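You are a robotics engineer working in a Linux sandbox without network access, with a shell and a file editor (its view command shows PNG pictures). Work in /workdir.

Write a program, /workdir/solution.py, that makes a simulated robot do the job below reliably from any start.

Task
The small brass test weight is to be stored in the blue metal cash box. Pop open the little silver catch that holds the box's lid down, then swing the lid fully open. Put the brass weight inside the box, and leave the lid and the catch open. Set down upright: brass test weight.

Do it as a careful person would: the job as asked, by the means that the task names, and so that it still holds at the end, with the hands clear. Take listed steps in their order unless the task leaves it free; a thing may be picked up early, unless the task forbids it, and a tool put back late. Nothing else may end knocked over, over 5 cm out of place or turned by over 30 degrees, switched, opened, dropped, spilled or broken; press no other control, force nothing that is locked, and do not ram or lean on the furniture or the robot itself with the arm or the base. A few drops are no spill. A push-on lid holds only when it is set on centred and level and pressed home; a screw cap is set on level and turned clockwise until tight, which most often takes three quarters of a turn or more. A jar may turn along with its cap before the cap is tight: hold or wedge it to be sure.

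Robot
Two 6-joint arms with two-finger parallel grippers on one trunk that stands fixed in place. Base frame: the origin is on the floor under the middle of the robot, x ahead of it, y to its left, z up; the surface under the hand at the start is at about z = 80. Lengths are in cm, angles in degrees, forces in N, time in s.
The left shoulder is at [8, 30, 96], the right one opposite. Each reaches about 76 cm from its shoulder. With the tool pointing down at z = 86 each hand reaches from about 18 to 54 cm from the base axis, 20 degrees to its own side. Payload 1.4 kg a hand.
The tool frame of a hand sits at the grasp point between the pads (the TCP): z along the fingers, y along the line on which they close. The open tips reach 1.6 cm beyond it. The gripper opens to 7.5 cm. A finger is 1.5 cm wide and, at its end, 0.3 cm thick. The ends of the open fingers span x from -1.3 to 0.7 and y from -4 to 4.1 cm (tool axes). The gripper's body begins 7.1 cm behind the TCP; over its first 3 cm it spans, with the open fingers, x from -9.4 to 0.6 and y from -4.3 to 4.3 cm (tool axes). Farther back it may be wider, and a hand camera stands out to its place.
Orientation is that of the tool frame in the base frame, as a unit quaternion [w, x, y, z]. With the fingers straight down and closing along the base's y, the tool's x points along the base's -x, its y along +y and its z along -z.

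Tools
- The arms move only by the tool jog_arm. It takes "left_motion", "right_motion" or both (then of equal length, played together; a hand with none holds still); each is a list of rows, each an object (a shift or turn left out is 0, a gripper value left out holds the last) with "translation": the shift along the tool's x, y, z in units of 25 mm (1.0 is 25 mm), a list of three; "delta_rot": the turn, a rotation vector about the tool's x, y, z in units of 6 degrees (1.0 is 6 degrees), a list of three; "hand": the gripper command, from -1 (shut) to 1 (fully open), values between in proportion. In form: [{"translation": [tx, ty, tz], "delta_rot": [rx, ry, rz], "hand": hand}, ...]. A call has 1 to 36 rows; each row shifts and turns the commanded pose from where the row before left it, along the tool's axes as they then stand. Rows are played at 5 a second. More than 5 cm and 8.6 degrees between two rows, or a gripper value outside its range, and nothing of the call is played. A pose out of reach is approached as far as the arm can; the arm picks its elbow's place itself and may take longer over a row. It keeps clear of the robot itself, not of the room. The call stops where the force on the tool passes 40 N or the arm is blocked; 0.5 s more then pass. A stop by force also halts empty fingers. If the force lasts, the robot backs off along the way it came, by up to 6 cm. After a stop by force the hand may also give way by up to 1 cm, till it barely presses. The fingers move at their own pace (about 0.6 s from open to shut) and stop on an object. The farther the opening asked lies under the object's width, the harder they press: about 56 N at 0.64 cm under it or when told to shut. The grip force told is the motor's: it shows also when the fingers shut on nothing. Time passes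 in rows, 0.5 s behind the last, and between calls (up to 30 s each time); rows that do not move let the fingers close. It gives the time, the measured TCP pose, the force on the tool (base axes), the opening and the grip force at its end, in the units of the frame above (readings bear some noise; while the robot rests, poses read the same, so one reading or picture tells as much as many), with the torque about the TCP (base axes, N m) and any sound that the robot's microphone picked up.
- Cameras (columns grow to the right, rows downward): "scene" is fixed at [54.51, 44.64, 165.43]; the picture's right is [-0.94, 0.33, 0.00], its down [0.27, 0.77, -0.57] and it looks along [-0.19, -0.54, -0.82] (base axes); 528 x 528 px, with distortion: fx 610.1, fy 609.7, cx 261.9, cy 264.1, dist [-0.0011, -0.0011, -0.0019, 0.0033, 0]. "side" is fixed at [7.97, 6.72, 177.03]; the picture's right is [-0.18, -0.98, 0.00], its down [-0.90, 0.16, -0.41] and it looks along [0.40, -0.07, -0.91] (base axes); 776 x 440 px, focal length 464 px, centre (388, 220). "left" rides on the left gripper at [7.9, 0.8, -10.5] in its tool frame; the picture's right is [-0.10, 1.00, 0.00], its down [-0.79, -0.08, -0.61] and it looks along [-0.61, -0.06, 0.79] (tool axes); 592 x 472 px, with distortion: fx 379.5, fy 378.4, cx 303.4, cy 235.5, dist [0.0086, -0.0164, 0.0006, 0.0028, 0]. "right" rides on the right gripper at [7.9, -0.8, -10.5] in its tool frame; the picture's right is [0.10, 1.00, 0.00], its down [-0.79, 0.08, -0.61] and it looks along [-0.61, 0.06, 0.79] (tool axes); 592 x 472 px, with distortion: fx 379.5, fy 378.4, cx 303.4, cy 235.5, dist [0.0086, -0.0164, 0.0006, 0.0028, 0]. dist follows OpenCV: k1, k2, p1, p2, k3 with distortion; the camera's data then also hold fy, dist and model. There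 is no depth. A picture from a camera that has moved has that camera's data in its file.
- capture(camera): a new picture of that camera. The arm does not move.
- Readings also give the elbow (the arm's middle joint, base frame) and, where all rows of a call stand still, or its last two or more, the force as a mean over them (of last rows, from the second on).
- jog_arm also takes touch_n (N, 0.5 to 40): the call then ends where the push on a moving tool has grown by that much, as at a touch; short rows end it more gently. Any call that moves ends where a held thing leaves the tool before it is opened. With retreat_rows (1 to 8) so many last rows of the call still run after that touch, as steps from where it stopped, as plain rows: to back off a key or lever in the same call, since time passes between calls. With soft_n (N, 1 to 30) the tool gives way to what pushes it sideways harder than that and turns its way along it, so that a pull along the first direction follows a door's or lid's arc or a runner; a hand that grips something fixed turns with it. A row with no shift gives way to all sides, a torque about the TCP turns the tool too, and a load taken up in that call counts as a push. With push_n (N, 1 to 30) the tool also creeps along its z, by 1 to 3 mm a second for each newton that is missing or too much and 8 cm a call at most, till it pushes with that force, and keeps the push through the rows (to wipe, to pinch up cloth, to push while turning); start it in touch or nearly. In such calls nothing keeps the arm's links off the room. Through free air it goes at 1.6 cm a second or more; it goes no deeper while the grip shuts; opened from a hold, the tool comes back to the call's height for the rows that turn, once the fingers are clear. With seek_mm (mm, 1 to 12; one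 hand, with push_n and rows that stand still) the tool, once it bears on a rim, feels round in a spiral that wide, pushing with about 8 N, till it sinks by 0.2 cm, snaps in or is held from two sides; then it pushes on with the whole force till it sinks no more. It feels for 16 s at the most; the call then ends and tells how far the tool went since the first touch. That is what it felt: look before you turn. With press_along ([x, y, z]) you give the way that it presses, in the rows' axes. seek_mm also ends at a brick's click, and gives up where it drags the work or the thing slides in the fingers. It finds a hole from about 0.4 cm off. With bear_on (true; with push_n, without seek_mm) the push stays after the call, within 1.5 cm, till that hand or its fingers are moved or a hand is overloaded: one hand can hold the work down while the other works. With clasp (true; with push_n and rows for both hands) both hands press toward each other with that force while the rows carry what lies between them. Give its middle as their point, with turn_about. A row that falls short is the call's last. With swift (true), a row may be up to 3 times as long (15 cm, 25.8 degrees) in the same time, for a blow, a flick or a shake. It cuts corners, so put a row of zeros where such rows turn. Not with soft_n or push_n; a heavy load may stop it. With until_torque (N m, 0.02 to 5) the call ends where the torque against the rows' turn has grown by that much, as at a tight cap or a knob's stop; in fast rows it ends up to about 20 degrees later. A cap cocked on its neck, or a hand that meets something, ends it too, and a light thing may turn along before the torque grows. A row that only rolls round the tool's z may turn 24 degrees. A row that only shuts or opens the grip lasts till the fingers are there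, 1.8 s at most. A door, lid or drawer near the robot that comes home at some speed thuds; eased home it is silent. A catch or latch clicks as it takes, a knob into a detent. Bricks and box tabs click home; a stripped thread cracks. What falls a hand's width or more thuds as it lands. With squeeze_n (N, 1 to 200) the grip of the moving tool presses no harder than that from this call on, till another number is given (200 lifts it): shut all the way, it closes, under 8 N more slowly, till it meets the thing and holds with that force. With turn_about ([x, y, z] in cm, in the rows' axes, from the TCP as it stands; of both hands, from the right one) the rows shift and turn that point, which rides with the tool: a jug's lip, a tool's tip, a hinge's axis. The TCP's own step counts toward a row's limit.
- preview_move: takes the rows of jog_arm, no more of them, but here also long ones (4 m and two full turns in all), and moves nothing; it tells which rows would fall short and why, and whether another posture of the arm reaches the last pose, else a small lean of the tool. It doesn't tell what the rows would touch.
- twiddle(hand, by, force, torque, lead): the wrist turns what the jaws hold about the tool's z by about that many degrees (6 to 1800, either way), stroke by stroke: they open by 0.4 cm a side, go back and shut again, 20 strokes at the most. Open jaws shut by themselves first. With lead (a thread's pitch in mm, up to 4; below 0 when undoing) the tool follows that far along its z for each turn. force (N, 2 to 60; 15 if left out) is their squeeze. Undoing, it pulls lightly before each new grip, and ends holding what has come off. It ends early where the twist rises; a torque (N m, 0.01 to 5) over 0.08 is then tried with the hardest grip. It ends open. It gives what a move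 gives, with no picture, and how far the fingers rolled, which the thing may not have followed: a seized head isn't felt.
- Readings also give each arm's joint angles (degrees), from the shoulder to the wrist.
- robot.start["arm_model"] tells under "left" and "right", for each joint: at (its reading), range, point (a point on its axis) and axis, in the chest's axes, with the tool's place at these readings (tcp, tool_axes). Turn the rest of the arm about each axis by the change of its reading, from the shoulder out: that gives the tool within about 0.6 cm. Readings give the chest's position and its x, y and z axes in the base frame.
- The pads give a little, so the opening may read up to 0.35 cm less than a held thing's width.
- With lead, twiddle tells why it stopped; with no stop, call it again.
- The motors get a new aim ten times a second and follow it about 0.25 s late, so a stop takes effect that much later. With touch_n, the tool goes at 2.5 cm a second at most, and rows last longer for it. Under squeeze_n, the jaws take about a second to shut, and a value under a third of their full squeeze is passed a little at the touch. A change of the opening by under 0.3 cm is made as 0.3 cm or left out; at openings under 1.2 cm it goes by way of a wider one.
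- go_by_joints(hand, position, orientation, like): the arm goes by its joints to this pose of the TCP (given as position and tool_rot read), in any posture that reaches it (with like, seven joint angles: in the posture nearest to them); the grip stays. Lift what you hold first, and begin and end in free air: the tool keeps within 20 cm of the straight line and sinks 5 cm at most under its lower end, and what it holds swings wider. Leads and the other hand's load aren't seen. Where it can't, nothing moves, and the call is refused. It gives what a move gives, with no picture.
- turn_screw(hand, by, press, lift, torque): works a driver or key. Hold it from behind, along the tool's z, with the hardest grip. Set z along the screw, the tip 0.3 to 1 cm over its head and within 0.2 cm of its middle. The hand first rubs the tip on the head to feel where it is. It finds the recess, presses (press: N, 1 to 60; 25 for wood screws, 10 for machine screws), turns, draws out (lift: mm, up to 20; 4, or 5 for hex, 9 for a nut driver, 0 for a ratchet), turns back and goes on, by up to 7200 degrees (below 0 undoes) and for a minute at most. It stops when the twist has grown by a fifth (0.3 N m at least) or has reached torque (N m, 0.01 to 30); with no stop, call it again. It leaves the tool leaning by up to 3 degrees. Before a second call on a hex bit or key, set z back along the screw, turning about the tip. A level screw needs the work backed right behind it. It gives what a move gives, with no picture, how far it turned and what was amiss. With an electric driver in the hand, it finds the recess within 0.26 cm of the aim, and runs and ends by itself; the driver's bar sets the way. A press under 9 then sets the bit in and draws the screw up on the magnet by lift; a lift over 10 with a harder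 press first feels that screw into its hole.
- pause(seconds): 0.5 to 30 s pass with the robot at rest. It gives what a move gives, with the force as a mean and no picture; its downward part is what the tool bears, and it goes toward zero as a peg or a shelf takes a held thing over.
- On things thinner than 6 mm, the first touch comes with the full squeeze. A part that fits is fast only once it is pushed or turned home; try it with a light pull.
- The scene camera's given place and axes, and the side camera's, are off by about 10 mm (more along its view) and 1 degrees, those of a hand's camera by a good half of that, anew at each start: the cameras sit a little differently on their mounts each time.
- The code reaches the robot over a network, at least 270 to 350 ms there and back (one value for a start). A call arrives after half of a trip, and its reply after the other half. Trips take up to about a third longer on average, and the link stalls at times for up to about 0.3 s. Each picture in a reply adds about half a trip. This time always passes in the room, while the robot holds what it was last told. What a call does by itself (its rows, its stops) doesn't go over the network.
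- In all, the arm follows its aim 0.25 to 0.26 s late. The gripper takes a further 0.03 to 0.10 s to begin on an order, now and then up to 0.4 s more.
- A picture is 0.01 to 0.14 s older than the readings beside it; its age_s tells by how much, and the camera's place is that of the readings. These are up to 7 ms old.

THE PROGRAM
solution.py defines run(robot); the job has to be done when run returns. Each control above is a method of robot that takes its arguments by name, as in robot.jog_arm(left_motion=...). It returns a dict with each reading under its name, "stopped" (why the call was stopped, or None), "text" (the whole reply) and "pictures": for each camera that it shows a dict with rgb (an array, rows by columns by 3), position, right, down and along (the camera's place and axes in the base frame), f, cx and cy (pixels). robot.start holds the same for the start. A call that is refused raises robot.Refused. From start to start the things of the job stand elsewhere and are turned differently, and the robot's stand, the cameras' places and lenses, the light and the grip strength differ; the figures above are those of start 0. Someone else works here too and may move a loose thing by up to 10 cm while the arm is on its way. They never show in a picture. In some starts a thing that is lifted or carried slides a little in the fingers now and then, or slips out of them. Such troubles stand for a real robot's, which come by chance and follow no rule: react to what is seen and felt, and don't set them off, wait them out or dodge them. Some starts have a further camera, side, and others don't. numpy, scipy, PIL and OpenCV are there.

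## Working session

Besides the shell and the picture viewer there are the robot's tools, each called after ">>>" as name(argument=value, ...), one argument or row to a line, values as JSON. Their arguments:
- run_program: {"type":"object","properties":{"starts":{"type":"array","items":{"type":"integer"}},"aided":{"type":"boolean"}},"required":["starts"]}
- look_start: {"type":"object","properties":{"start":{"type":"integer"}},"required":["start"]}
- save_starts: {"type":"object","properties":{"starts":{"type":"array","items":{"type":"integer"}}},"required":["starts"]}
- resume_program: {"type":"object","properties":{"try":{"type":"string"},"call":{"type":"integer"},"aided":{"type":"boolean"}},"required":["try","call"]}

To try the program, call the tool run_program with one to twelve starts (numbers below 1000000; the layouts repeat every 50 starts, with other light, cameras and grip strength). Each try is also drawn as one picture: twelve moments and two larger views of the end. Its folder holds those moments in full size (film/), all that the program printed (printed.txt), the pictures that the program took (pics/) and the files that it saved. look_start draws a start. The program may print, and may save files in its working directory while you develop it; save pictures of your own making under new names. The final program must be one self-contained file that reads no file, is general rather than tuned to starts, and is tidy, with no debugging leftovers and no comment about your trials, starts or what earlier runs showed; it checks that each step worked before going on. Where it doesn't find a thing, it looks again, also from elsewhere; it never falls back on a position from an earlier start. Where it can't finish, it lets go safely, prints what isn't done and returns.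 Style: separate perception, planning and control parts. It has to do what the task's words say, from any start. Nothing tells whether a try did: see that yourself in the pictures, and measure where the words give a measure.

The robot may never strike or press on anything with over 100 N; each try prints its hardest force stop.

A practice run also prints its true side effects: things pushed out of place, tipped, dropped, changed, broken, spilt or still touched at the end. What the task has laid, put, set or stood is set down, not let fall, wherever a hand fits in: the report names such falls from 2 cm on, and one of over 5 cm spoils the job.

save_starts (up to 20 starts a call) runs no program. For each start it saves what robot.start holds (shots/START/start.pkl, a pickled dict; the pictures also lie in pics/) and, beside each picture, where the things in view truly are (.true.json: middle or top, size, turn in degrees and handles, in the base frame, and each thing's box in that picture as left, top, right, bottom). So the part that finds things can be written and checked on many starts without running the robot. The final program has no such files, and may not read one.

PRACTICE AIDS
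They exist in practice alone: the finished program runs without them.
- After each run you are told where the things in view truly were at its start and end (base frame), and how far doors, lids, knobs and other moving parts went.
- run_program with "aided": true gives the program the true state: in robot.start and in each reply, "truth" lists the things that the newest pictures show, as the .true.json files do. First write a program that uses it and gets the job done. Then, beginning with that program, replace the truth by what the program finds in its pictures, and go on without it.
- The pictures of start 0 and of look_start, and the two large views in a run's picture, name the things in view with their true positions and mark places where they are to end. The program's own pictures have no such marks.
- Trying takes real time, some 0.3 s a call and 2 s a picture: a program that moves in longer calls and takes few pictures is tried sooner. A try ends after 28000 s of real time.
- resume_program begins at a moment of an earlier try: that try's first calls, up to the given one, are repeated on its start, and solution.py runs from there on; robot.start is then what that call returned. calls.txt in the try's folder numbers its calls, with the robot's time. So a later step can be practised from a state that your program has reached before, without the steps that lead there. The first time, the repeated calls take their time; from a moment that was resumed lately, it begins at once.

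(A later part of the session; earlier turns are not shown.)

>>> run_program(
  starts=[24,86,20,21,23,27,28,30,32,34,35,37],
  aided=true,
)

```text
start 24: the program ran to its end; ended at 305 s after 153 calls; force stops 0; side effects: none; picture: runs/024_start24/film.png
truly, at the start (base frame, cm): float box catch middle [64.3, -3.3, 85.5], turned to 0.0 degrees (shut 0.0, open 80.0); float box lid middle [60.5, -11.2, 87.9], turned to -0.0 degrees (shut 0.0, open 105.0); brass test weight middle [72.9, 4.8, 83.0], turned 150.0 degrees; float box middle [60.6, -11.5, 83.7], turned 157.0 degrees
truly, at the end (base frame, cm): float box catch middle [64.5, -3.4, 84.7], turned to 80.0 degrees (shut 0.0, open 80.0); float box lid middle [56.2, -20.7, 95.8], turned to 105.0 degrees (shut 0.0, open 105.0); brass test weight middle [57.3, -10.2, 83.3], turned 144.0 degrees; float box top [60.4, -11.4, 80.3], turned 157.0 degrees
truly, parts that move: float box catch turns from 0 (shut) to 80 (open) degrees: 0 at the start, 0 to 80 on the way, 80 at the end; float box lid turns from 0 (shut) to 105 (open) degrees: -0 at the start, -0 to 105 on the way, 105 at the end; label roll lid turns from 0 (shut) to 105 (open) degrees: -0 at the start, -0 to -0 on the way, -0 at the end; dial scale needle turns from -45 (shut) to 390 (open) degrees: 0.2 at the start, 0.2 to 0.2 on the way, 0.2 at the end

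start 86: the program ran to its end; ended at 635 s after 329 calls; force stops 0; side effects: none; picture: runs/024_start86/film.png
truly, at the start (base frame, cm): float box catch middle [69.3, -6.6, 85.5], turned to 0.0 degrees (shut 0.0, open 80.0); float box lid middle [62.7, -0.8, 87.9], turned to -0.0 degrees (shut 0.0, open 105.0); brass test weight middle [53.8, 34.0, 83.0], turned -145.0 degrees; float box middle [62.4, -0.8, 83.7], turned 52.0 degrees; print key middle [76.5, 38.0, 85.8], slid to -0.0 (shut 0.0, open 0.4); scale power switch middle [78.8, 30.8, 85.8], turned to -9.0 degrees (shut 9.0, open -9.0); onion key middle [76.5, 44.4, 85.8], slid to -0.0 (shut 0.0, open 0.4); label printer middle [79.6, 22.1, 83.6], turned -90.0 degrees; lime key middle [76.5, 49.0, 85.8], slid to -0.0 (shut 0.0, open 0.4); tare key middle [80.9, 39.0, 85.8], slid to -0.0 (shut 0.0, open 0.4); chilli key middle [80.9, 44.4, 85.8], slid to -0.0 (shut 0.0, open 0.4); avocado key middle [76.5, 53.6, 85.8], slid to -0.0 (shut 0.0, open 0.4)
truly, at the end (base frame, cm): float box catch middle [66.8, -6.5, 84.7], turned to 80.0 degrees (shut 0.0, open 80.0); float box lid middle [54.0, 7.8, 95.8], turned to 105.0 degrees (shut 0.0, open 105.0); brass test weight middle [57.0, -3.9, 83.3], turned 161.0 degrees; float box top [61.0, 0.4, 80.3], turned 45.0 degrees
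truly, parts that move: float box catch turns from 0 (shut) to 80 (open) degrees: 0 at the start, 0 to 80 on the way, 80 at the end; float box lid turns from 0 (shut) to 105 (open) degrees: -0 at the start, -0 to 105 on the way, 105 at the end; print key slides from 0 (shut) to 4 (open) mm: -0 at the start, -0 to -0 on the way, -0 at the end; scale power switch turns from 9 (shut) to -9 (open) degrees: -9 at the start, -9 to -9 on the way, -9 at the end; onion key slides from 0 (shut) to 4 (open) mm: -0 at the start, -0 to -0 on the way, -0 at the end; lime key slides from 0 (shut) to 4 (open) mm: -0 at the start, -0 to -0 on the way, -0 at the end; tare key slides from 0 (shut) to 4 (open) mm: -0 at the start, -0 to -0 on the way, -0 at the end; chilli key slides from 0 (shut) to 4 (open) mm: -0 at the start, -0 to -0 on the way, -0 at the end

start 20: the program ran to its end; ended at 283 s after 150 calls; force stops 0; side effects: none; picture: runs/024_start20/film.png
truly, at the start (base frame, cm): float box catch middle [37.6, -0.1, 85.5], turned to 0.0 degrees (shut 0.0, open 80.0); float box lid middle [46.1, -2.2, 87.9], turned to -0.0 degrees (shut 0.0, open 105.0); brass test weight middle [46.6, 21.4, 83.0], turned 145.0 degrees; float box middle [46.4, -2.0, 83.7], turned -101.0 degrees; scale power switch middle [68.8, 35.8, 85.8], turned to -9.0 degrees (shut 9.0, open -9.0); print key middle [66.5, 43.0, 85.8], slid to -0.0 (shut 0.0, open 0.4); label printer middle [69.6, 27.1, 83.6], turned -90.0 degrees; onion key middle [66.5, 49.4, 85.8], slid to -0.0 (shut 0.0, open 0.4); tare key middle [70.9, 44.0, 85.8], slid to -0.0 (shut 0.0, open 0.4); label roll lid middle [74.5, 27.1, 87.6], turned to -0.0 degrees (shut 0.0, open 105.0); lime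 key middle [66.5, 54.0, 85.8], slid to -0.0 (shut 0.0, open 0.4); chilli key middle [70.9, 49.4, 85.8], slid to -0.0 (shut 0.0, open 0.4); avocado key middle [66.5, 58.6, 85.8], slid to -0.0 (shut 0.0, open 0.4); cucumber key middle [70.9, 54.0, 85.8], slid to -0.0 (shut 0.0, open 0.4); bruised tomato middle [75.5, 9.8, 83.0], turned -90.0 degrees; tomato key middle [70.9, 58.6, 85.8], slid to -0.0 (shut 0.0, open 0.4)
truly, at the end (base frame, cm): float box catch middle [37.7, 0.3, 84.7], turned to 80.0 degrees (shut 0.0, open 80.0); float box lid middle [56.4, -4.1, 95.8], turned to 105.0 degrees (shut 0.0, open 105.0); brass test weight middle [43.1, -1.6, 83.3], turned -142.0 degrees; float box top [46.4, -2.0, 80.3], turned -100.0 degrees; print key middle [66.5, 43.0, 85.8], slid to -0.0 (shut 0.0, open 0.4); onion key middle [66.5, 49.4, 85.8], slid to -0.0 (shut 0.0, open 0.4); lime key middle [66.5, 54.0, 85.8], slid to -0.0 (shut 0.0, open 0.4); scale power switch middle [68.8, 35.8, 85.8], turned to -9.0 degrees (shut 9.0, open -9.0); avocado key middle [66.5, 58.6, 85.8], slid to -0.0 (shut 0.0, open 0.4); tare key middle [70.9, 44.0, 85.8], slid to -0.0 (shut 0.0, open 0.4)
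truly, parts that move: float box catch turns from 0 (shut) to 80 (open) degrees: 0 at the start, 0 to 80 on the way, 80 at the end; float box lid turns from 0 (shut) to 105 (open) degrees: -0 at the start, -0 to 105 on the way, 105 at the end; scale power switch turns from 9 (shut) to -9 (open) degrees: -9 at the start, -9 to -9 on the way, -9 at the end; print key slides from 0 (shut) to 4 (open) mm: -0 at the start, -0 to -0 on the way, -0 at the end; onion key slides from 0 (shut) to 4 (open) mm: -0 at the start, -0 to -0 on the way, -0 at the end; tare key slides from 0 (shut) to 4 (open) mm: -0 at the start, -0 to -0 on the way, -0 at the end; label roll lid turns from 0 (shut) to 105 (open) degrees: -0 at the start, -0 to -0 on the way, -0 at the end; lime key slides from 0 (shut) to 4 (open) mm: -0 at the start, -0 to -0 on the way, -0 at the end

start 21: the program ran to its end; ended at 318 s after 150 calls; force stops 0; side effects: none; picture: runs/024_start21/film.png
truly, at the start (base frame, cm): float box catch middle [60.6, -1.7, 85.5], turned to 0.0 degrees (shut 0.0, open 80.0); float box lid middle [56.1, -9.3, 87.9], turned to -0.0 degrees (shut 0.0, open 105.0); brass test weight middle [50.9, 16.6, 83.0], turned 163.0 degrees; float box middle [56.2, -9.6, 83.7], turned 152.0 degrees; onion key middle [71.5, 44.4, 85.8], slid to -0.0 (shut 0.0, open 0.4); label printer middle [74.6, 22.1, 83.6], turned -90.0 degrees; lime key middle [71.5, 49.0, 85.8], slid to -0.0 (shut 0.0, open 0.4); avocado key middle [71.5, 53.6, 85.8], slid to -0.0 (shut 0.0, open 0.4); tomato key middle [75.9, 53.6, 85.8], slid to -0.0 (shut 0.0, open 0.4)
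truly, at the end (base frame, cm): float box catch middle [60.8, -2.1, 84.7], turned to 79.8 degrees (shut 0.0, open 80.0); float box lid middle [51.2, -18.7, 95.8], turned to 105.0 degrees (shut 0.0, open 105.0); brass test weight middle [51.2, -8.2, 83.3], turned 90.0 degrees; float box top [56.0, -9.7, 80.3], turned 153.0 degrees
truly, parts that move: float box catch turns from 0 (shut) to 80 (open) degrees: 0 at the start, 0 to 80 on the way, 79.8 at the end; float box lid turns from 0 (shut) to 105 (open) degrees: -0 at the start, -0 to 105 on the way, 105 at the end; onion key slides from 0 (shut) to 4 (open) mm: -0 at the start, -0 to -0 on the way, -0 at the end; lime key slides from 0 (shut) to 4 (open) mm: -0 at the start, -0 to -0 on the way, -0 at the end; avocado key slides from 0 (shut) to 4 (open) mm: -0 at the start, -0 to -0 on the way, -0 at the end; tomato key slides from 0 (shut) to 4 (open) mm: -0 at the start, -0 to -0 on the way, -0 at the end; label roll lid turns from 0 (shut) to 105 (open) degrees: -0 at the start, -0 to -0 on the way, -0 at the end; dial scale needle turns from -45 (shut) to 390 (open) degrees: 0.2 at the start, 0.2 to 0.2 on the way, 0.2 at the end

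start 23: the program ran to its end; ended at 343 s after 175 calls; force stops 0; side effects: none; picture: runs/024_start23/film.png
truly, at the start (base frame, cm): float box catch middle [50.6, -8.0, 85.5], turned to 0.0 degrees (shut 0.0, open 80.0); float box lid middle [47.6, -16.2, 87.9], turned to -0.0 degrees (shut 0.0, open 105.0); brass test weight middle [46.8, 11.3, 83.0], turned -8.0 degrees; float box middle [47.7, -16.5, 83.7], turned 163.0 degrees; print key middle [66.5, 33.0, 85.8], slid to -0.0 (shut 0.0, open 0.4); onion key middle [66.5, 39.4, 85.8], slid to -0.0 (shut 0.0, open 0.4); scale power switch middle [68.8, 25.8, 85.8], turned to -9.0 degrees (shut 9.0, open -9.0); lime key middle [66.5, 44.0, 85.8], slid to -0.0 (shut 0.0, open 0.4); tare key middle [70.9, 34.0, 85.8], slid to -0.0 (shut 0.0, open 0.4); avocado key middle [66.5, 48.6, 85.8], slid to -0.0 (shut 0.0, open 0.4); chilli key middle [70.9, 39.4, 85.8], slid to -0.0 (shut 0.0, open 0.4); label printer middle [69.6, 17.1, 83.6], turned -90.0 degrees; cucumber key middle [70.9, 44.0, 85.8], slid to -0.0 (shut 0.0, open 0.4); tomato key middle [70.9, 48.6, 85.8], slid to -0.0 (shut 0.0, open 0.4); price scale middle [79.8, 37.0, 96.7], turned -90.0 degrees
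truly, at the end (base frame, cm): float box catch middle [50.8, -8.2, 84.7], turned to 79.5 degrees (shut 0.0, open 80.0); float box lid middle [44.4, -26.3, 95.8], turned to 105.0 degrees (shut 0.0, open 105.0); brass test weight middle [55.1, -18.5, 83.3], turned -39.0 degrees; float box top [47.6, -16.6, 80.3], turned 163.0 degrees; float box middle [47.6, -16.6, 83.7], turned 163.0 degrees; lime key middle [66.5, 44.0, 85.8], slid to -0.0 (shut 0.0, open 0.4); onion key middle [66.5, 39.4, 85.8], slid to -0.0 (shut 0.0, open 0.4); avocado key middle [66.5, 48.6, 85.8], slid to -0.0 (shut 0.0, open 0.4); print key middle [66.5, 33.0, 85.8], slid to -0.0 (shut 0.0, open 0.4)
truly, parts that move: float box catch turns from 0 (shut) to 80 (open) degrees: 0 at the start, 0 to 80 on the way, 79.5 at the end; float box lid turns from 0 (shut) to 105 (open) degrees: -0 at the start, -0 to 105 on the way, 105 at the end; print key slides from 0 (shut) to 4 (open) mm: -0 at the start, -0 to -0 on the way, -0 at the end; onion key slides from 0 (shut) to 4 (open) mm: -0 at the start, -0 to -0 on the way, -0 at the end; scale power switch turns from 9 (shut) to -9 (open) degrees: -9 at the start, -9 to -9 on the way, -9 at the end; lime key slides from 0 (shut) to 4 (open) mm: -0 at the start, -0 to -0 on the way, -0 at the end; tare key slides from 0 (shut) to 4 (open) mm: -0 at the start, -0 to -0 on the way, -0 at the end; avocado key slides from 0 (shut) to 4 (open) mm: -0 at the start, -0 to -0 on the way, -0 at the end

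start 27: the program ran to its end; ended at 457 s after 239 calls; force stops 0; side effects: none; picture: runs/024_start27/film.png
truly, at the start (base frame, cm): float box catch middle [58.4, -16.1, 85.5], turned to 0.0 degrees (shut 0.0, open 80.0); float box lid middle [50.4, -19.8, 87.9], turned to -0.0 degrees (shut 0.0, open 105.0); brass test weight middle [36.7, 20.3, 83.0], turned 58.0 degrees; float box middle [50.3, -20.1, 83.7], turned 118.0 degrees; print key middle [66.5, 33.0, 85.8], slid to -0.0 (shut 0.0, open 0.4); onion key middle [66.5, 39.4, 85.8], slid to -0.0 (shut 0.0, open 0.4); scale power switch middle [68.8, 25.8, 85.8], turned to -9.0 degrees (shut 9.0, open -9.0); lime key middle [66.5, 44.0, 85.8], slid to -0.0 (shut 0.0, open 0.4); tare key middle [70.9, 34.0, 85.8], slid to -0.0 (shut 0.0, open 0.4); label printer middle [69.6, 17.1, 83.6], turned -90.0 degrees; chilli key middle [70.9, 39.4, 85.8], slid to -0.0 (shut 0.0, open 0.4); avocado key middle [66.5, 48.6, 85.8], slid to -0.0 (shut 0.0, open 0.4); cucumber key middle [70.9, 44.0, 85.8], slid to -0.0 (shut 0.0, open 0.4); tomato key middle [70.9, 48.6, 85.8], slid to -0.0 (shut 0.0, open 0.4); label roll lid middle [74.5, 17.1, 87.6], turned to -0.0 degrees (shut 0.0, open 105.0); price scale middle [79.8, 37.0, 96.7], turned -90.0 degrees
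truly, at the end (base frame, cm): float box catch middle [58.3, -16.4, 84.7], turned to 80.0 degrees (shut 0.0, open 80.0); float box lid middle [40.9, -24.5, 95.8], turned to 105.0 degrees (shut 0.0, open 105.0); brass test weight middle [50.6, -21.7, 83.3], turned -21.0 degrees; float box top [50.0, -20.0, 80.3], turned 118.0 degrees; float box middle [50.0, -20.0, 83.7], turned 118.0 degrees; lime key middle [66.5, 44.0, 85.8], slid to -0.0 (shut 0.0, open 0.4); onion key middle [66.5, 39.4, 85.8], slid to -0.0 (shut 0.0, open 0.4); avocado key middle [66.5, 48.6, 85.8], slid to -0.0 (shut 0.0, open 0.4); print key middle [66.5, 33.0, 85.8], slid to -0.0 (shut 0.0, open 0.4)
truly, parts that move: float box catch turns from 0 (shut) to 80 (open) degrees: 0 at the start, 0 to 80 on the way, 80 at the end; float box lid turns from 0 (shut) to 105 (open) degrees: -0 at the start, -0 to 105 on the way, 105 at the end; print key slides from 0 (shut) to 4 (open) mm: -0 at the start, -0 to -0 on the way, -0 at the end; onion key slides from 0 (shut) to 4 (open) mm: -0 at the start, -0 to -0 on the way, -0 at the end; scale power switch turns from 9 (shut) to -9 (open) degrees: -9 at the start, -9 to -9 on the way, -9 at the end; lime key slides from 0 (shut) to 4 (open) mm: -0 at the start, -0 to -0 on the way, -0 at the end; tare key slides from 0 (shut) to 4 (open) mm: -0 at the start, -0 to -0 on the way, -0 at the end; chilli key slides from 0 (shut) to 4 (open) mm: -0 at the start, -0 to -0 on the way, -0 at the end

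start 28: the program ran to its end; ended at 275 s after 152 calls; force stops 0; side effects: none; picture: runs/024_start28/film.png
truly, at the start (base frame, cm): float box catch middle [34.2, -10.7, 85.5], turned to 0.0 degrees (shut 0.0, open 80.0); float box lid middle [42.8, -9.1, 87.9], turned to -0.0 degrees (shut 0.0, open 105.0); brass test weight middle [40.0, 12.6, 83.0], turned 77.0 degrees; float box middle [43.0, -8.8, 83.7], turned -76.0 degrees; print key middle [66.5, 38.0, 85.8], slid to -0.0 (shut 0.0, open 0.4); scale power switch middle [68.8, 30.8, 85.8], turned to -9.0 degrees (shut 9.0, open -9.0); onion key middle [66.5, 44.4, 85.8], slid to -0.0 (shut 0.0, open 0.4); label printer middle [69.6, 22.1, 83.6], turned -90.0 degrees; tare key middle [70.9, 39.0, 85.8], slid to -0.0 (shut 0.0, open 0.4); lime key middle [66.5, 49.0, 85.8], slid to -0.0 (shut 0.0, open 0.4); chilli key middle [70.9, 44.4, 85.8], slid to -0.0 (shut 0.0, open 0.4); avocado key middle [66.5, 53.6, 85.8], slid to -0.0 (shut 0.0, open 0.4); label roll lid middle [74.5, 22.1, 87.6], turned to -0.0 degrees (shut 0.0, open 105.0); cucumber key middle [70.9, 49.0, 85.8], slid to -0.0 (shut 0.0, open 0.4); tomato key middle [70.9, 53.6, 85.8], slid to -0.0 (shut 0.0, open 0.4); price scale middle [79.8, 42.0, 96.7], turned -90.0 degrees
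truly, at the end (base frame, cm): float box catch middle [35.3, -14.1, 84.7], turned to 80.0 degrees (shut 0.0, open 80.0); float box lid middle [53.4, -7.9, 95.8], turned to 105.0 degrees (shut 0.0, open 105.0); brass test weight middle [44.0, -12.3, 83.3], turned 86.0 degrees; float box top [43.9, -11.5, 80.3], turned -68.0 degrees; float box middle [43.9, -11.5, 83.7], turned -68.0 degrees; onion key middle [66.5, 44.4, 85.8], slid to -0.0 (shut 0.0, open 0.4); print key middle [66.5, 38.0, 85.8], slid to -0.0 (shut 0.0, open 0.4); lime key middle [66.5, 49.0, 85.8], slid to -0.0 (shut 0.0, open 0.4); avocado key middle [66.5, 53.6, 85.8], slid to -0.0 (shut 0.0, open 0.4)
truly, parts that move: float box catch turns from 0 (shut) to 80 (open) degrees: 0 at the start, 0 to 80 on the way, 80 at the end; float box lid turns from 0 (shut) to 105 (open) degrees: -0 at the start, -0 to 105 on the way, 105 at the end; print key slides from 0 (shut) to 4 (open) mm: -0 at the start, -0 to -0 on the way, -0 at the end; scale power switch turns from 9 (shut) to -9 (open) degrees: -9 at the start, -9 to -9 on the way, -9 at the end; onion key slides from 0 (shut) to 4 (open) mm: -0 at the start, -0 to -0 on the way, -0 at the end; tare key slides from 0 (shut) to 4 (open) mm: -0 at the start, -0 to -0 on the way, -0 at the end; lime key slides from 0 (shut) to 4 (open) mm: -0 at the start, -0 to -0 on the way, -0 at the end; chilli key slides from 0 (shut) to 4 (open) mm: -0 at the start, -0 to -0 on the way, -0 at the end

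start 30: the program did not end by itself; ended at 236 s after 100 calls; force stops 0; side effects: none; picture: runs/024_start30/film.png
truly, at the start (base frame, cm): float box catch middle [56.3, -16.9, 85.5], turned to 0.0 degrees (shut 0.0, open 80.0); float box lid middle [49.5, -22.5, 87.9], turned to -0.0 degrees (shut 0.0, open 105.0); brass test weight middle [54.0, 12.1, 83.0], turned -164.0 degrees; float box middle [49.5, -22.8, 83.7], turned 133.0 degrees; print key middle [71.5, 33.0, 85.8], slid to -0.0 (shut 0.0, open 0.4); scale power switch middle [73.8, 25.8, 85.8], turned to -9.0 degrees (shut 9.0, open -9.0); label printer middle [74.6, 17.1, 83.6], turned -90.0 degrees; label roll lid middle [79.5, 17.1, 87.6], turned to -0.0 degrees (shut 0.0, open 105.0)
truly, at the end (base frame, cm): float box catch middle [56.8, -17.5, 84.7], turned to 78.1 degrees (shut 0.0, open 80.0); float box lid middle [41.9, -29.6, 95.8], turned to 105.0 degrees (shut 0.0, open 105.0); brass test weight middle [54.0, 12.1, 83.0], turned -164.0 degrees; float box top [49.6, -23.0, 80.3], turned 132.0 degrees; float box middle [49.6, -23.0, 83.7], turned 132.0 degrees
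truly, parts that move: float box catch turns from 0 (shut) to 80 (open) degrees: 0 at the start, 0 to 80 on the way, 78.1 at the end; float box lid turns from 0 (shut) to 105 (open) degrees: -0 at the start, -0 to 105 on the way, 105 at the end; print key slides from 0 (shut) to 4 (open) mm: -0 at the start, -0 to -0 on the way, -0 at the end; scale power switch turns from 9 (shut) to -9 (open) degrees: -9 at the start, -9 to -9 on the way, -9 at the end; label roll lid turns from 0 (shut) to 105 (open) degrees: -0 at the start, -0 to -0 on the way, -0 at the end; onion key slides from 0 (shut) to 4 (open) mm: -0 at the start, -0 to -0 on the way, -0 at the end; lime key slides from 0 (shut) to 4 (open) mm: -0 at the start, -0 to -0 on the way, -0 at the end; dial scale needle turns from -45 (shut) to 390 (open) degrees: 0.2 at the start, 0.2 to 0.2 on the way, 0.2 at the end

start 32: the program ran to its end; ended at 481 s after 235 calls; force stops 0; side effects: none; picture: runs/024_start32/film.png
truly, at the start (base frame, cm): float box catch middle [55.7, -14.4, 85.5], turned to 0.0 degrees (shut 0.0, open 80.0); float box lid middle [55.1, -5.6, 87.9], turned to -0.0 degrees (shut 0.0, open 105.0); brass test weight middle [57.6, 23.3, 83.0], turned 120.0 degrees; float box middle [54.9, -5.4, 83.7], turned 7.0 degrees; print key middle [71.5, 43.0, 85.8], slid to -0.0 (shut 0.0, open 0.4); scale power switch middle [73.8, 35.8, 85.8], turned to -9.0 degrees (shut 9.0, open -9.0); label printer middle [74.6, 27.1, 83.6], turned -90.0 degrees; onion key middle [71.5, 49.4, 85.8], slid to -0.0 (shut 0.0, open 0.4); tare key middle [75.9, 44.0, 85.8], slid to -0.0 (shut 0.0, open 0.4); lime key middle [71.5, 54.0, 85.8], slid to -0.0 (shut 0.0, open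 0.4); label roll lid middle [79.5, 27.1, 87.6], turned to -0.0 degrees (shut 0.0, open 105.0); chilli key middle [75.9, 49.4, 85.8], slid to -0.0 (shut 0.0, open 0.4); avocado key middle [71.5, 58.6, 85.8], slid to -0.0 (shut 0.0, open 0.4); cucumber key middle [75.9, 54.0, 85.8], slid to -0.0 (shut 0.0, open 0.4)
truly, at the end (base frame, cm): float box catch middle [55.2, -14.1, 84.7], turned to 80.0 degrees (shut 0.0, open 80.0); float box lid middle [53.9, 5.1, 95.8], turned to 105.0 degrees (shut 0.0, open 105.0); brass test weight middle [49.5, -5.8, 83.3], turned -83.0 degrees; float box top [54.9, -5.0, 80.3], turned 7.0 degrees
truly, parts that move: float box catch turns from 0 (shut) to 80 (open) degrees: 0 at the start, 0 to 80 on the way, 80 at the end; float box lid turns from 0 (shut) to 105 (open) degrees: -0 at the start, -0 to 105 on the way, 105 at the end; print key slides from 0 (shut) to 4 (open) mm: -0 at the start, -0 to -0 on the way, -0 at the end; scale power switch turns from 9 (shut) to -9 (open) degrees: -9 at the start, -9 to -9 on the way, -9 at the end; onion key slides from 0 (shut) to 4 (open) mm: -0 at the start, -0 to -0 on the way, -0 at the end; tare key slides from 0 (shut) to 4 (open) mm: -0 at the start, -0 to -0 on the way, -0 at the end; lime key slides from 0 (shut) to 4 (open) mm: -0 at the start, -0 to -0 on the way, -0 at the end; label roll lid turns from 0 (shut) to 105 (open) degrees: -0 at the start, -0 to -0 on the way, -0 at the end

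start 34: the program ran to its end; ended at 438 s after 232 calls; force stops 0; side effects: none; picture: runs/024_start34/film.png
truly, at the start (base frame, cm): float box catch middle [52.5, -15.4, 85.5], turned to 0.0 degrees (shut 0.0, open 80.0); float box lid middle [48.9, -7.4, 87.9], turned to -0.0 degrees (shut 0.0, open 105.0); brass test weight middle [48.8, 15.0, 83.0], turned -42.0 degrees; float box middle [48.6, -7.3, 83.7], turned 27.0 degrees; print key middle [66.5, 38.0, 85.8], slid to -0.0 (shut 0.0, open 0.4); scale power switch middle [68.8, 30.8, 85.8], turned to -9.0 degrees (shut 9.0, open -9.0); onion key middle [66.5, 44.4, 85.8], slid to -0.0 (shut 0.0, open 0.4); label printer middle [69.6, 22.1, 83.6], turned -90.0 degrees; tare key middle [70.9, 39.0, 85.8], slid to -0.0 (shut 0.0, open 0.4); lime key middle [66.5, 49.0, 85.8], slid to -0.0 (shut 0.0, open 0.4); chilli key middle [70.9, 44.4, 85.8], slid to -0.0 (shut 0.0, open 0.4); label roll lid middle [74.5, 22.1, 87.6], turned to -0.0 degrees (shut 0.0, open 105.0); avocado key middle [66.5, 53.6, 85.8], slid to -0.0 (shut 0.0, open 0.4); cucumber key middle [70.9, 49.0, 85.8], slid to -0.0 (shut 0.0, open 0.4); bruised tomato middle [75.5, 4.8, 83.0], turned -90.0 degrees; price scale middle [79.8, 42.0, 96.7], turned -90.0 degrees
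truly, at the end (base frame, cm): float box catch middle [52.1, -15.5, 84.7], turned to 80.0 degrees (shut 0.0, open 80.0); float box lid middle [44.1, 2.0, 95.8], turned to 105.0 degrees (shut 0.0, open 105.0); brass test weight middle [47.5, -10.3, 83.3], turned -147.0 degrees; float box top [48.6, -7.1, 80.3], turned 27.0 degrees; onion key middle [66.5, 44.4, 85.8], slid to -0.0 (shut 0.0, open 0.4); print key middle [66.5, 38.0, 85.8], slid to -0.0 (shut 0.0, open 0.4); lime key middle [66.5, 49.0, 85.8], slid to -0.0 (shut 0.0, open 0.4); avocado key middle [66.5, 53.6, 85.8], slid to -0.0 (shut 0.0, open 0.4)
truly, parts that move: float box catch turns from 0 (shut) to 80 (open) degrees: 0 at the start, 0 to 80 on the way, 80 at the end; float box lid turns from 0 (shut) to 105 (open) degrees: -0 at the start, -0 to 105 on the way, 105 at the end; print key slides from 0 (shut) to 4 (open) mm: -0 at the start, -0 to -0 on the way, -0 at the end; scale power switch turns from 9 (shut) to -9 (open) degrees: -9 at the start, -9 to -9 on the way, -9 at the end; onion key slides from 0 (shut) to 4 (open) mm: -0 at the start, -0 to -0 on the way, -0 at the end; tare key slides from 0 (shut) to 4 (open) mm: -0 at the start, -0 to -0 on the way, -0 at the end; lime key slides from 0 (shut) to 4 (open) mm: -0 at the start, -0 to -0 on the way, -0 at the end; chilli key slides from 0 (shut) to 4 (open) mm: -0 at the start, -0 to -0 on the way, -0 at the end

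start 35: the program ran to its end; ended at 308 s after 157 calls; force stops 0; side effects: none; picture: runs/024_start35/film.png
truly, at the start (base frame, cm): float box catch middle [46.9, -6.2, 85.5], turned to 0.0 degrees (shut 0.0, open 80.0); float box lid middle [53.1, -12.4, 87.9], turned to -0.0 degrees (shut 0.0, open 105.0); brass test weight middle [50.8, 13.8, 83.0], turned 146.0 degrees; float box middle [53.4, -12.4, 83.7], turned -132.0 degrees; print key middle [66.5, 38.0, 85.8], slid to -0.0 (shut 0.0, open 0.4); scale power switch middle [68.8, 30.8, 85.8], turned to -9.0 degrees (shut 9.0, open -9.0); onion key middle [66.5, 44.4, 85.8], slid to -0.0 (shut 0.0, open 0.4); label printer middle [69.6, 22.1, 83.6], turned -90.0 degrees; tare key middle [70.9, 39.0, 85.8], slid to -0.0 (shut 0.0, open 0.4); lime key middle [66.5, 49.0, 85.8], slid to -0.0 (shut 0.0, open 0.4); chilli key middle [70.9, 44.4, 85.8], slid to -0.0 (shut 0.0, open 0.4); label roll lid middle [74.5, 22.1, 87.6], turned to -0.0 degrees (shut 0.0, open 105.0); avocado key middle [66.5, 53.6, 85.8], slid to -0.0 (shut 0.0, open 0.4); cucumber key middle [70.9, 49.0, 85.8], slid to -0.0 (shut 0.0, open 0.4); tomato key middle [70.9, 53.6, 85.8], slid to -0.0 (shut 0.0, open 0.4); bruised tomato middle [75.5, 4.8, 83.0], turned -90.0 degrees
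truly, at the end (base frame, cm): float box catch middle [47.8, -6.1, 84.7], turned to 80.0 degrees (shut 0.0, open 80.0); float box lid middle [61.3, -19.7, 95.8], turned to 105.0 degrees (shut 0.0, open 105.0); brass test weight middle [55.0, -10.7, 83.3], turned 51.0 degrees; float box top [54.0, -12.7, 80.3], turned -132.0 degrees; onion key middle [66.5, 44.4, 85.8], slid to -0.0 (shut 0.0, open 0.4); print key middle [66.5, 38.0, 85.8], slid to -0.0 (shut 0.0, open 0.4); lime key middle [66.5, 49.0, 85.8], slid to -0.0 (shut 0.0, open 0.4); avocado key middle [66.5, 53.6, 85.8], slid to -0.0 (shut 0.0, open 0.4); float box middle [54.0, -12.7, 83.7], turned -132.0 degrees; scale power switch middle [68.8, 30.8, 85.8], turned to -9.0 degrees (shut 9.0, open -9.0)
truly, parts that move: float box catch turns from 0 (shut) to 80 (open) degrees: 0 at the start, 0 to 80 on the way, 80 at the end; float box lid turns from 0 (shut) to 105 (open) degrees: -0 at the start, -0 to 105 on the way, 105 at the end; print key slides from 0 (shut) to 4 (open) mm: -0 at the start, -0 to -0 on the way, -0 at the end; scale power switch turns from 9 (shut) to -9 (open) degrees: -9 at the start, -9 to -9 on the way, -9 at the end; onion key slides from 0 (shut) to 4 (open) mm: -0 at the start, -0 to -0 on the way, -0 at the end; tare key slides from 0 (shut) to 4 (open) mm: -0 at the start, -0 to -0 on the way, -0 at the end; lime key slides from 0 (shut) to 4 (open) mm: -0 at the start, -0 to -0 on the way, -0 at the end; chilli key slides from 0 (shut) to 4 (open) mm: -0 at the start, -0 to -0 on the way, -0 at the end

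start 37: the program ran to its end; ended at 340 s after 162 calls; force stops 0; side effects: none; picture: runs/024_start37/film.png
truly, at the start (base frame, cm): float box catch middle [41.4, 1.4, 85.5], turned to 0.0 degrees (shut 0.0, open 80.0); float box lid middle [49.3, 5.1, 87.9], turned to -0.0 degrees (shut 0.0, open 105.0); brass test weight middle [55.5, 23.5, 83.0], turned 84.0 degrees; float box middle [49.4, 5.4, 83.7], turned -62.0 degrees; print key middle [71.5, 38.0, 85.8], slid to -0.0 (shut 0.0, open 0.4); scale power switch middle [73.8, 30.8, 85.8], turned to -9.0 degrees (shut 9.0, open -9.0); onion key middle [71.5, 44.4, 85.8], slid to -0.0 (shut 0.0, open 0.4); label printer middle [74.6, 22.1, 83.6], turned -90.0 degrees; lime key middle [71.5, 49.0, 85.8], slid to -0.0 (shut 0.0, open 0.4); tare key middle [75.9, 39.0, 85.8], slid to -0.0 (shut 0.0, open 0.4); chilli key middle [75.9, 44.4, 85.8], slid to -0.0 (shut 0.0, open 0.4); avocado key middle [71.5, 53.6, 85.8], slid to -0.0 (shut 0.0, open 0.4); label roll lid middle [79.5, 22.1, 87.6], turned to -0.0 degrees (shut 0.0, open 105.0); cucumber key middle [75.9, 49.0, 85.8], slid to -0.0 (shut 0.0, open 0.4); tomato key middle [75.9, 53.6, 85.8], slid to -0.0 (shut 0.0, open 0.4)
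truly, at the end (base frame, cm): float box catch middle [42.4, 0.8, 84.7], turned to 80.0 degrees (shut 0.0, open 80.0); float box lid middle [59.4, 9.6, 95.8], turned to 105.0 degrees (shut 0.0, open 105.0); brass test weight middle [53.8, -1.7, 83.3], turned 91.0 degrees; float box top [50.5, 4.7, 80.3], turned -60.0 degrees
truly, parts that move: float box catch turns from 0 (shut) to 80 (open) degrees: 0 at the start, 0 to 80 on the way, 80 at the end; float box lid turns from 0 (shut) to 105 (open) degrees: -0 at the start, -0 to 105 on the way, 105 at the end; print key slides from 0 (shut) to 4 (open) mm: -0 at the start, -0 to -0 on the way, -0 at the end; scale power switch turns from 9 (shut) to -9 (open) degrees: -9 at the start, -9 to -9 on the way, -9 at the end; onion key slides from 0 (shut) to 4 (open) mm: -0 at the start, -0 to -0 on the way, -0 at the end; lime key slides from 0 (shut) to 4 (open) mm: -0 at the start, -0 to -0 on the way, -0 at the end; tare key slides from 0 (shut) to 4 (open) mm: -0 at the start, -0 to -0 on the way, -0 at the end; chilli key slides from 0 (shut) to 4 (open) mm: -0 at the start, -0 to -0 on the way, -0 at the end
```

```bash
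cd /workdir; ls -la runs/024_start30 | head; cat runs/024_start30/printed.txt | tail; tail -8 runs/024_start30/calls.txt; ls -la --time-style=full-iso runs/024_start30/pics | tail -6; for s in 24 86 20 21 23 27 28 32 34 35 37; do echo $s $(grep END runs/024_start$s/log.txt | cut -c1-50) $(stat -c %y runs/024_start$s/log.txt | cut -c12-19); done; free -m; dmesg 2>/dev/null | tail -3
```

```text
total 1208
drwxr-xr-x  4 agent agent    4096 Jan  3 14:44 .
drwxr-xr-x 67 agent agent    4096 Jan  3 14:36 ..
-rw-r--r--  1 agent agent    1841 Jan  1  1970 calls.txt
drwxr-xr-x  2 agent agent    4096 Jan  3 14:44 film
-rw-r--r--  1 agent agent 1081402 Jan  1  1970 film.png
drwxr-xr-x  2 agent agent    4096 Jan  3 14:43 pics
-rw-r--r--  1 agent agent       0 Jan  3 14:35 printed.txt
-rw-r--r--  1 agent agent  127470 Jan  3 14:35 solution.py
93 192.9 s jog_arm
94 202.6 s jog_arm
95 202.9 s capture
96 216.3 s jog_arm
97 216.7 s capture
98 217.2 s capture
99 235.3 s capture
100 235.9 s capture
-rw-r--r-- 1 agent agent    196 1970-01-01 00:00:00.000000000 +0000 121_side.json
-rw-r--r-- 1 agent agent 442692 1970-01-01 00:00:00.000000000 +0000 121_side.png
-rw-r--r-- 1 agent agent    273 1970-01-01 00:00:00.000000000 +0000 122_scene.json
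-rw-r--r-- 1 agent agent 427878 1970-01-01 00:00:00.000000000 +0000 122_scene.png
-rw-r--r-- 1 agent agent    196 1970-01-01 00:00:00.000000000 +0000 123_side.json
-rw-r--r-- 1 agent agent 442759 1970-01-01 00:00:00.000000000 +0000 123_side.png
24 END calls 153 t304.0 cpu92 real618 T[c80.0 l105.0 14:46:13
86 END calls 329 t633.8 cpu165 real1011 T[c80.0 l105. 14:53:02
20 END calls 150 t282.1 cpu88 real569 T[c80.0 l105.0 14:45:24
21 END calls 150 t316.4 cpu109 real648 T[c79.8 l105.0 14:46:25
23 END calls 175 t341.2 cpu99 real647 T[c79.5 l105.0 14:46:25
27 END calls 239 t456.1 cpu136 real773 T[c80.0 l105.0 14:48:44
28 END calls 152 t273.6 cpu94 real541 T[c80.0 l105.0 14:44:39
32 END calls 235 t479.6 cpu126 real817 T[c80.0 l105.0 14:49:45
34 END calls 232 t436.6 cpu118 real727 T[c80.0 l105.0 14:47:44
35 END calls 157 t307.0 cpu94 real619 T[c80.0 l105.0 14:46:24
37 END calls 162 t319.9 cpu129 real690 T[c80.0 l105.0 14:47:36
               total        used        free      shared  buff/cache   available
Mem:            3984         347        3515          13         346        3636
Swap:              0           0           0
```

```bash
cd /workdir; ls; ls src dev runs | head -120; wc -l src/*.py; free -m
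```

```text
dev
lg.sh
mk.sh
mont.py
pics
runs
shots
solution.py
src
src_014
start0
tab.py
v
zoom.py
dev:
Ts.pkl
a1.py
a2.py
a3.py
base0.py
e1.py
e2.py
e3.py
e4.py
e5.py
ed.py
err.pkl
f1.py
fake.py
feas.py
feas2.py
g1.py
g2.py
g3.py
gt010.pkl
kin.py
lib.py
o1.py
o2.py
o3.py
o4.py
o5.py
o6.py
ov.py
ov2.py
probe.py
prof.py
rel.pkl
t1.py
t2.py
t_box.py
t_catch.py
t_lid.py
t_mv.py
t_tr.py
t_trk.py
t_w.py
tab2.py
v1.py
v2.py
v3.py
v4.py
v5.py
v6.py
v7.py
v8.py
viz.py
w1.py
w2.py
w3.py
wrap.py
x1.py
x2.py
x3.py
x4.py

runs:
004_start0
005_start0
006_start0
007_start14
007_start3
007_start34
008_start3
009_start3
010_start14
010_start20
011_start12
011_start14
011_start3
011_start4
012_start29
012_start3
013_start0
013_start14
013_start16
013_start18
013_start4
013_start9
014_start2
014_start26
014_start4
014_start7
015_start1
015_start10
015_start11
015_start12
015_start13
015_start15
015_start17
015_start19
015_start3
015_start5
015_start6
015_start8
016_start10
016_start22
016_start24
016_start25
016_start29
016_start31
016_start33
016_start36
017_start24
018_start24
019_start24
020_start24
021_start24
022_start24
023_start24
024_start20
024_start21
024_start23
024_start24
   364 src/a_geometry.py
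   674 src/b_perception.py
   204 src/c_planning.py
   118 src/d_catch.py
   255 src/e_lid.py
   236 src/f_weight.py
   176 src/g_control.py
   430 src/h_job.py
  2457 total
               total        used        free      shared  buff/cache   available
Mem:            3984         326        3684          13         195        3657
Swap:              0           0           0
```

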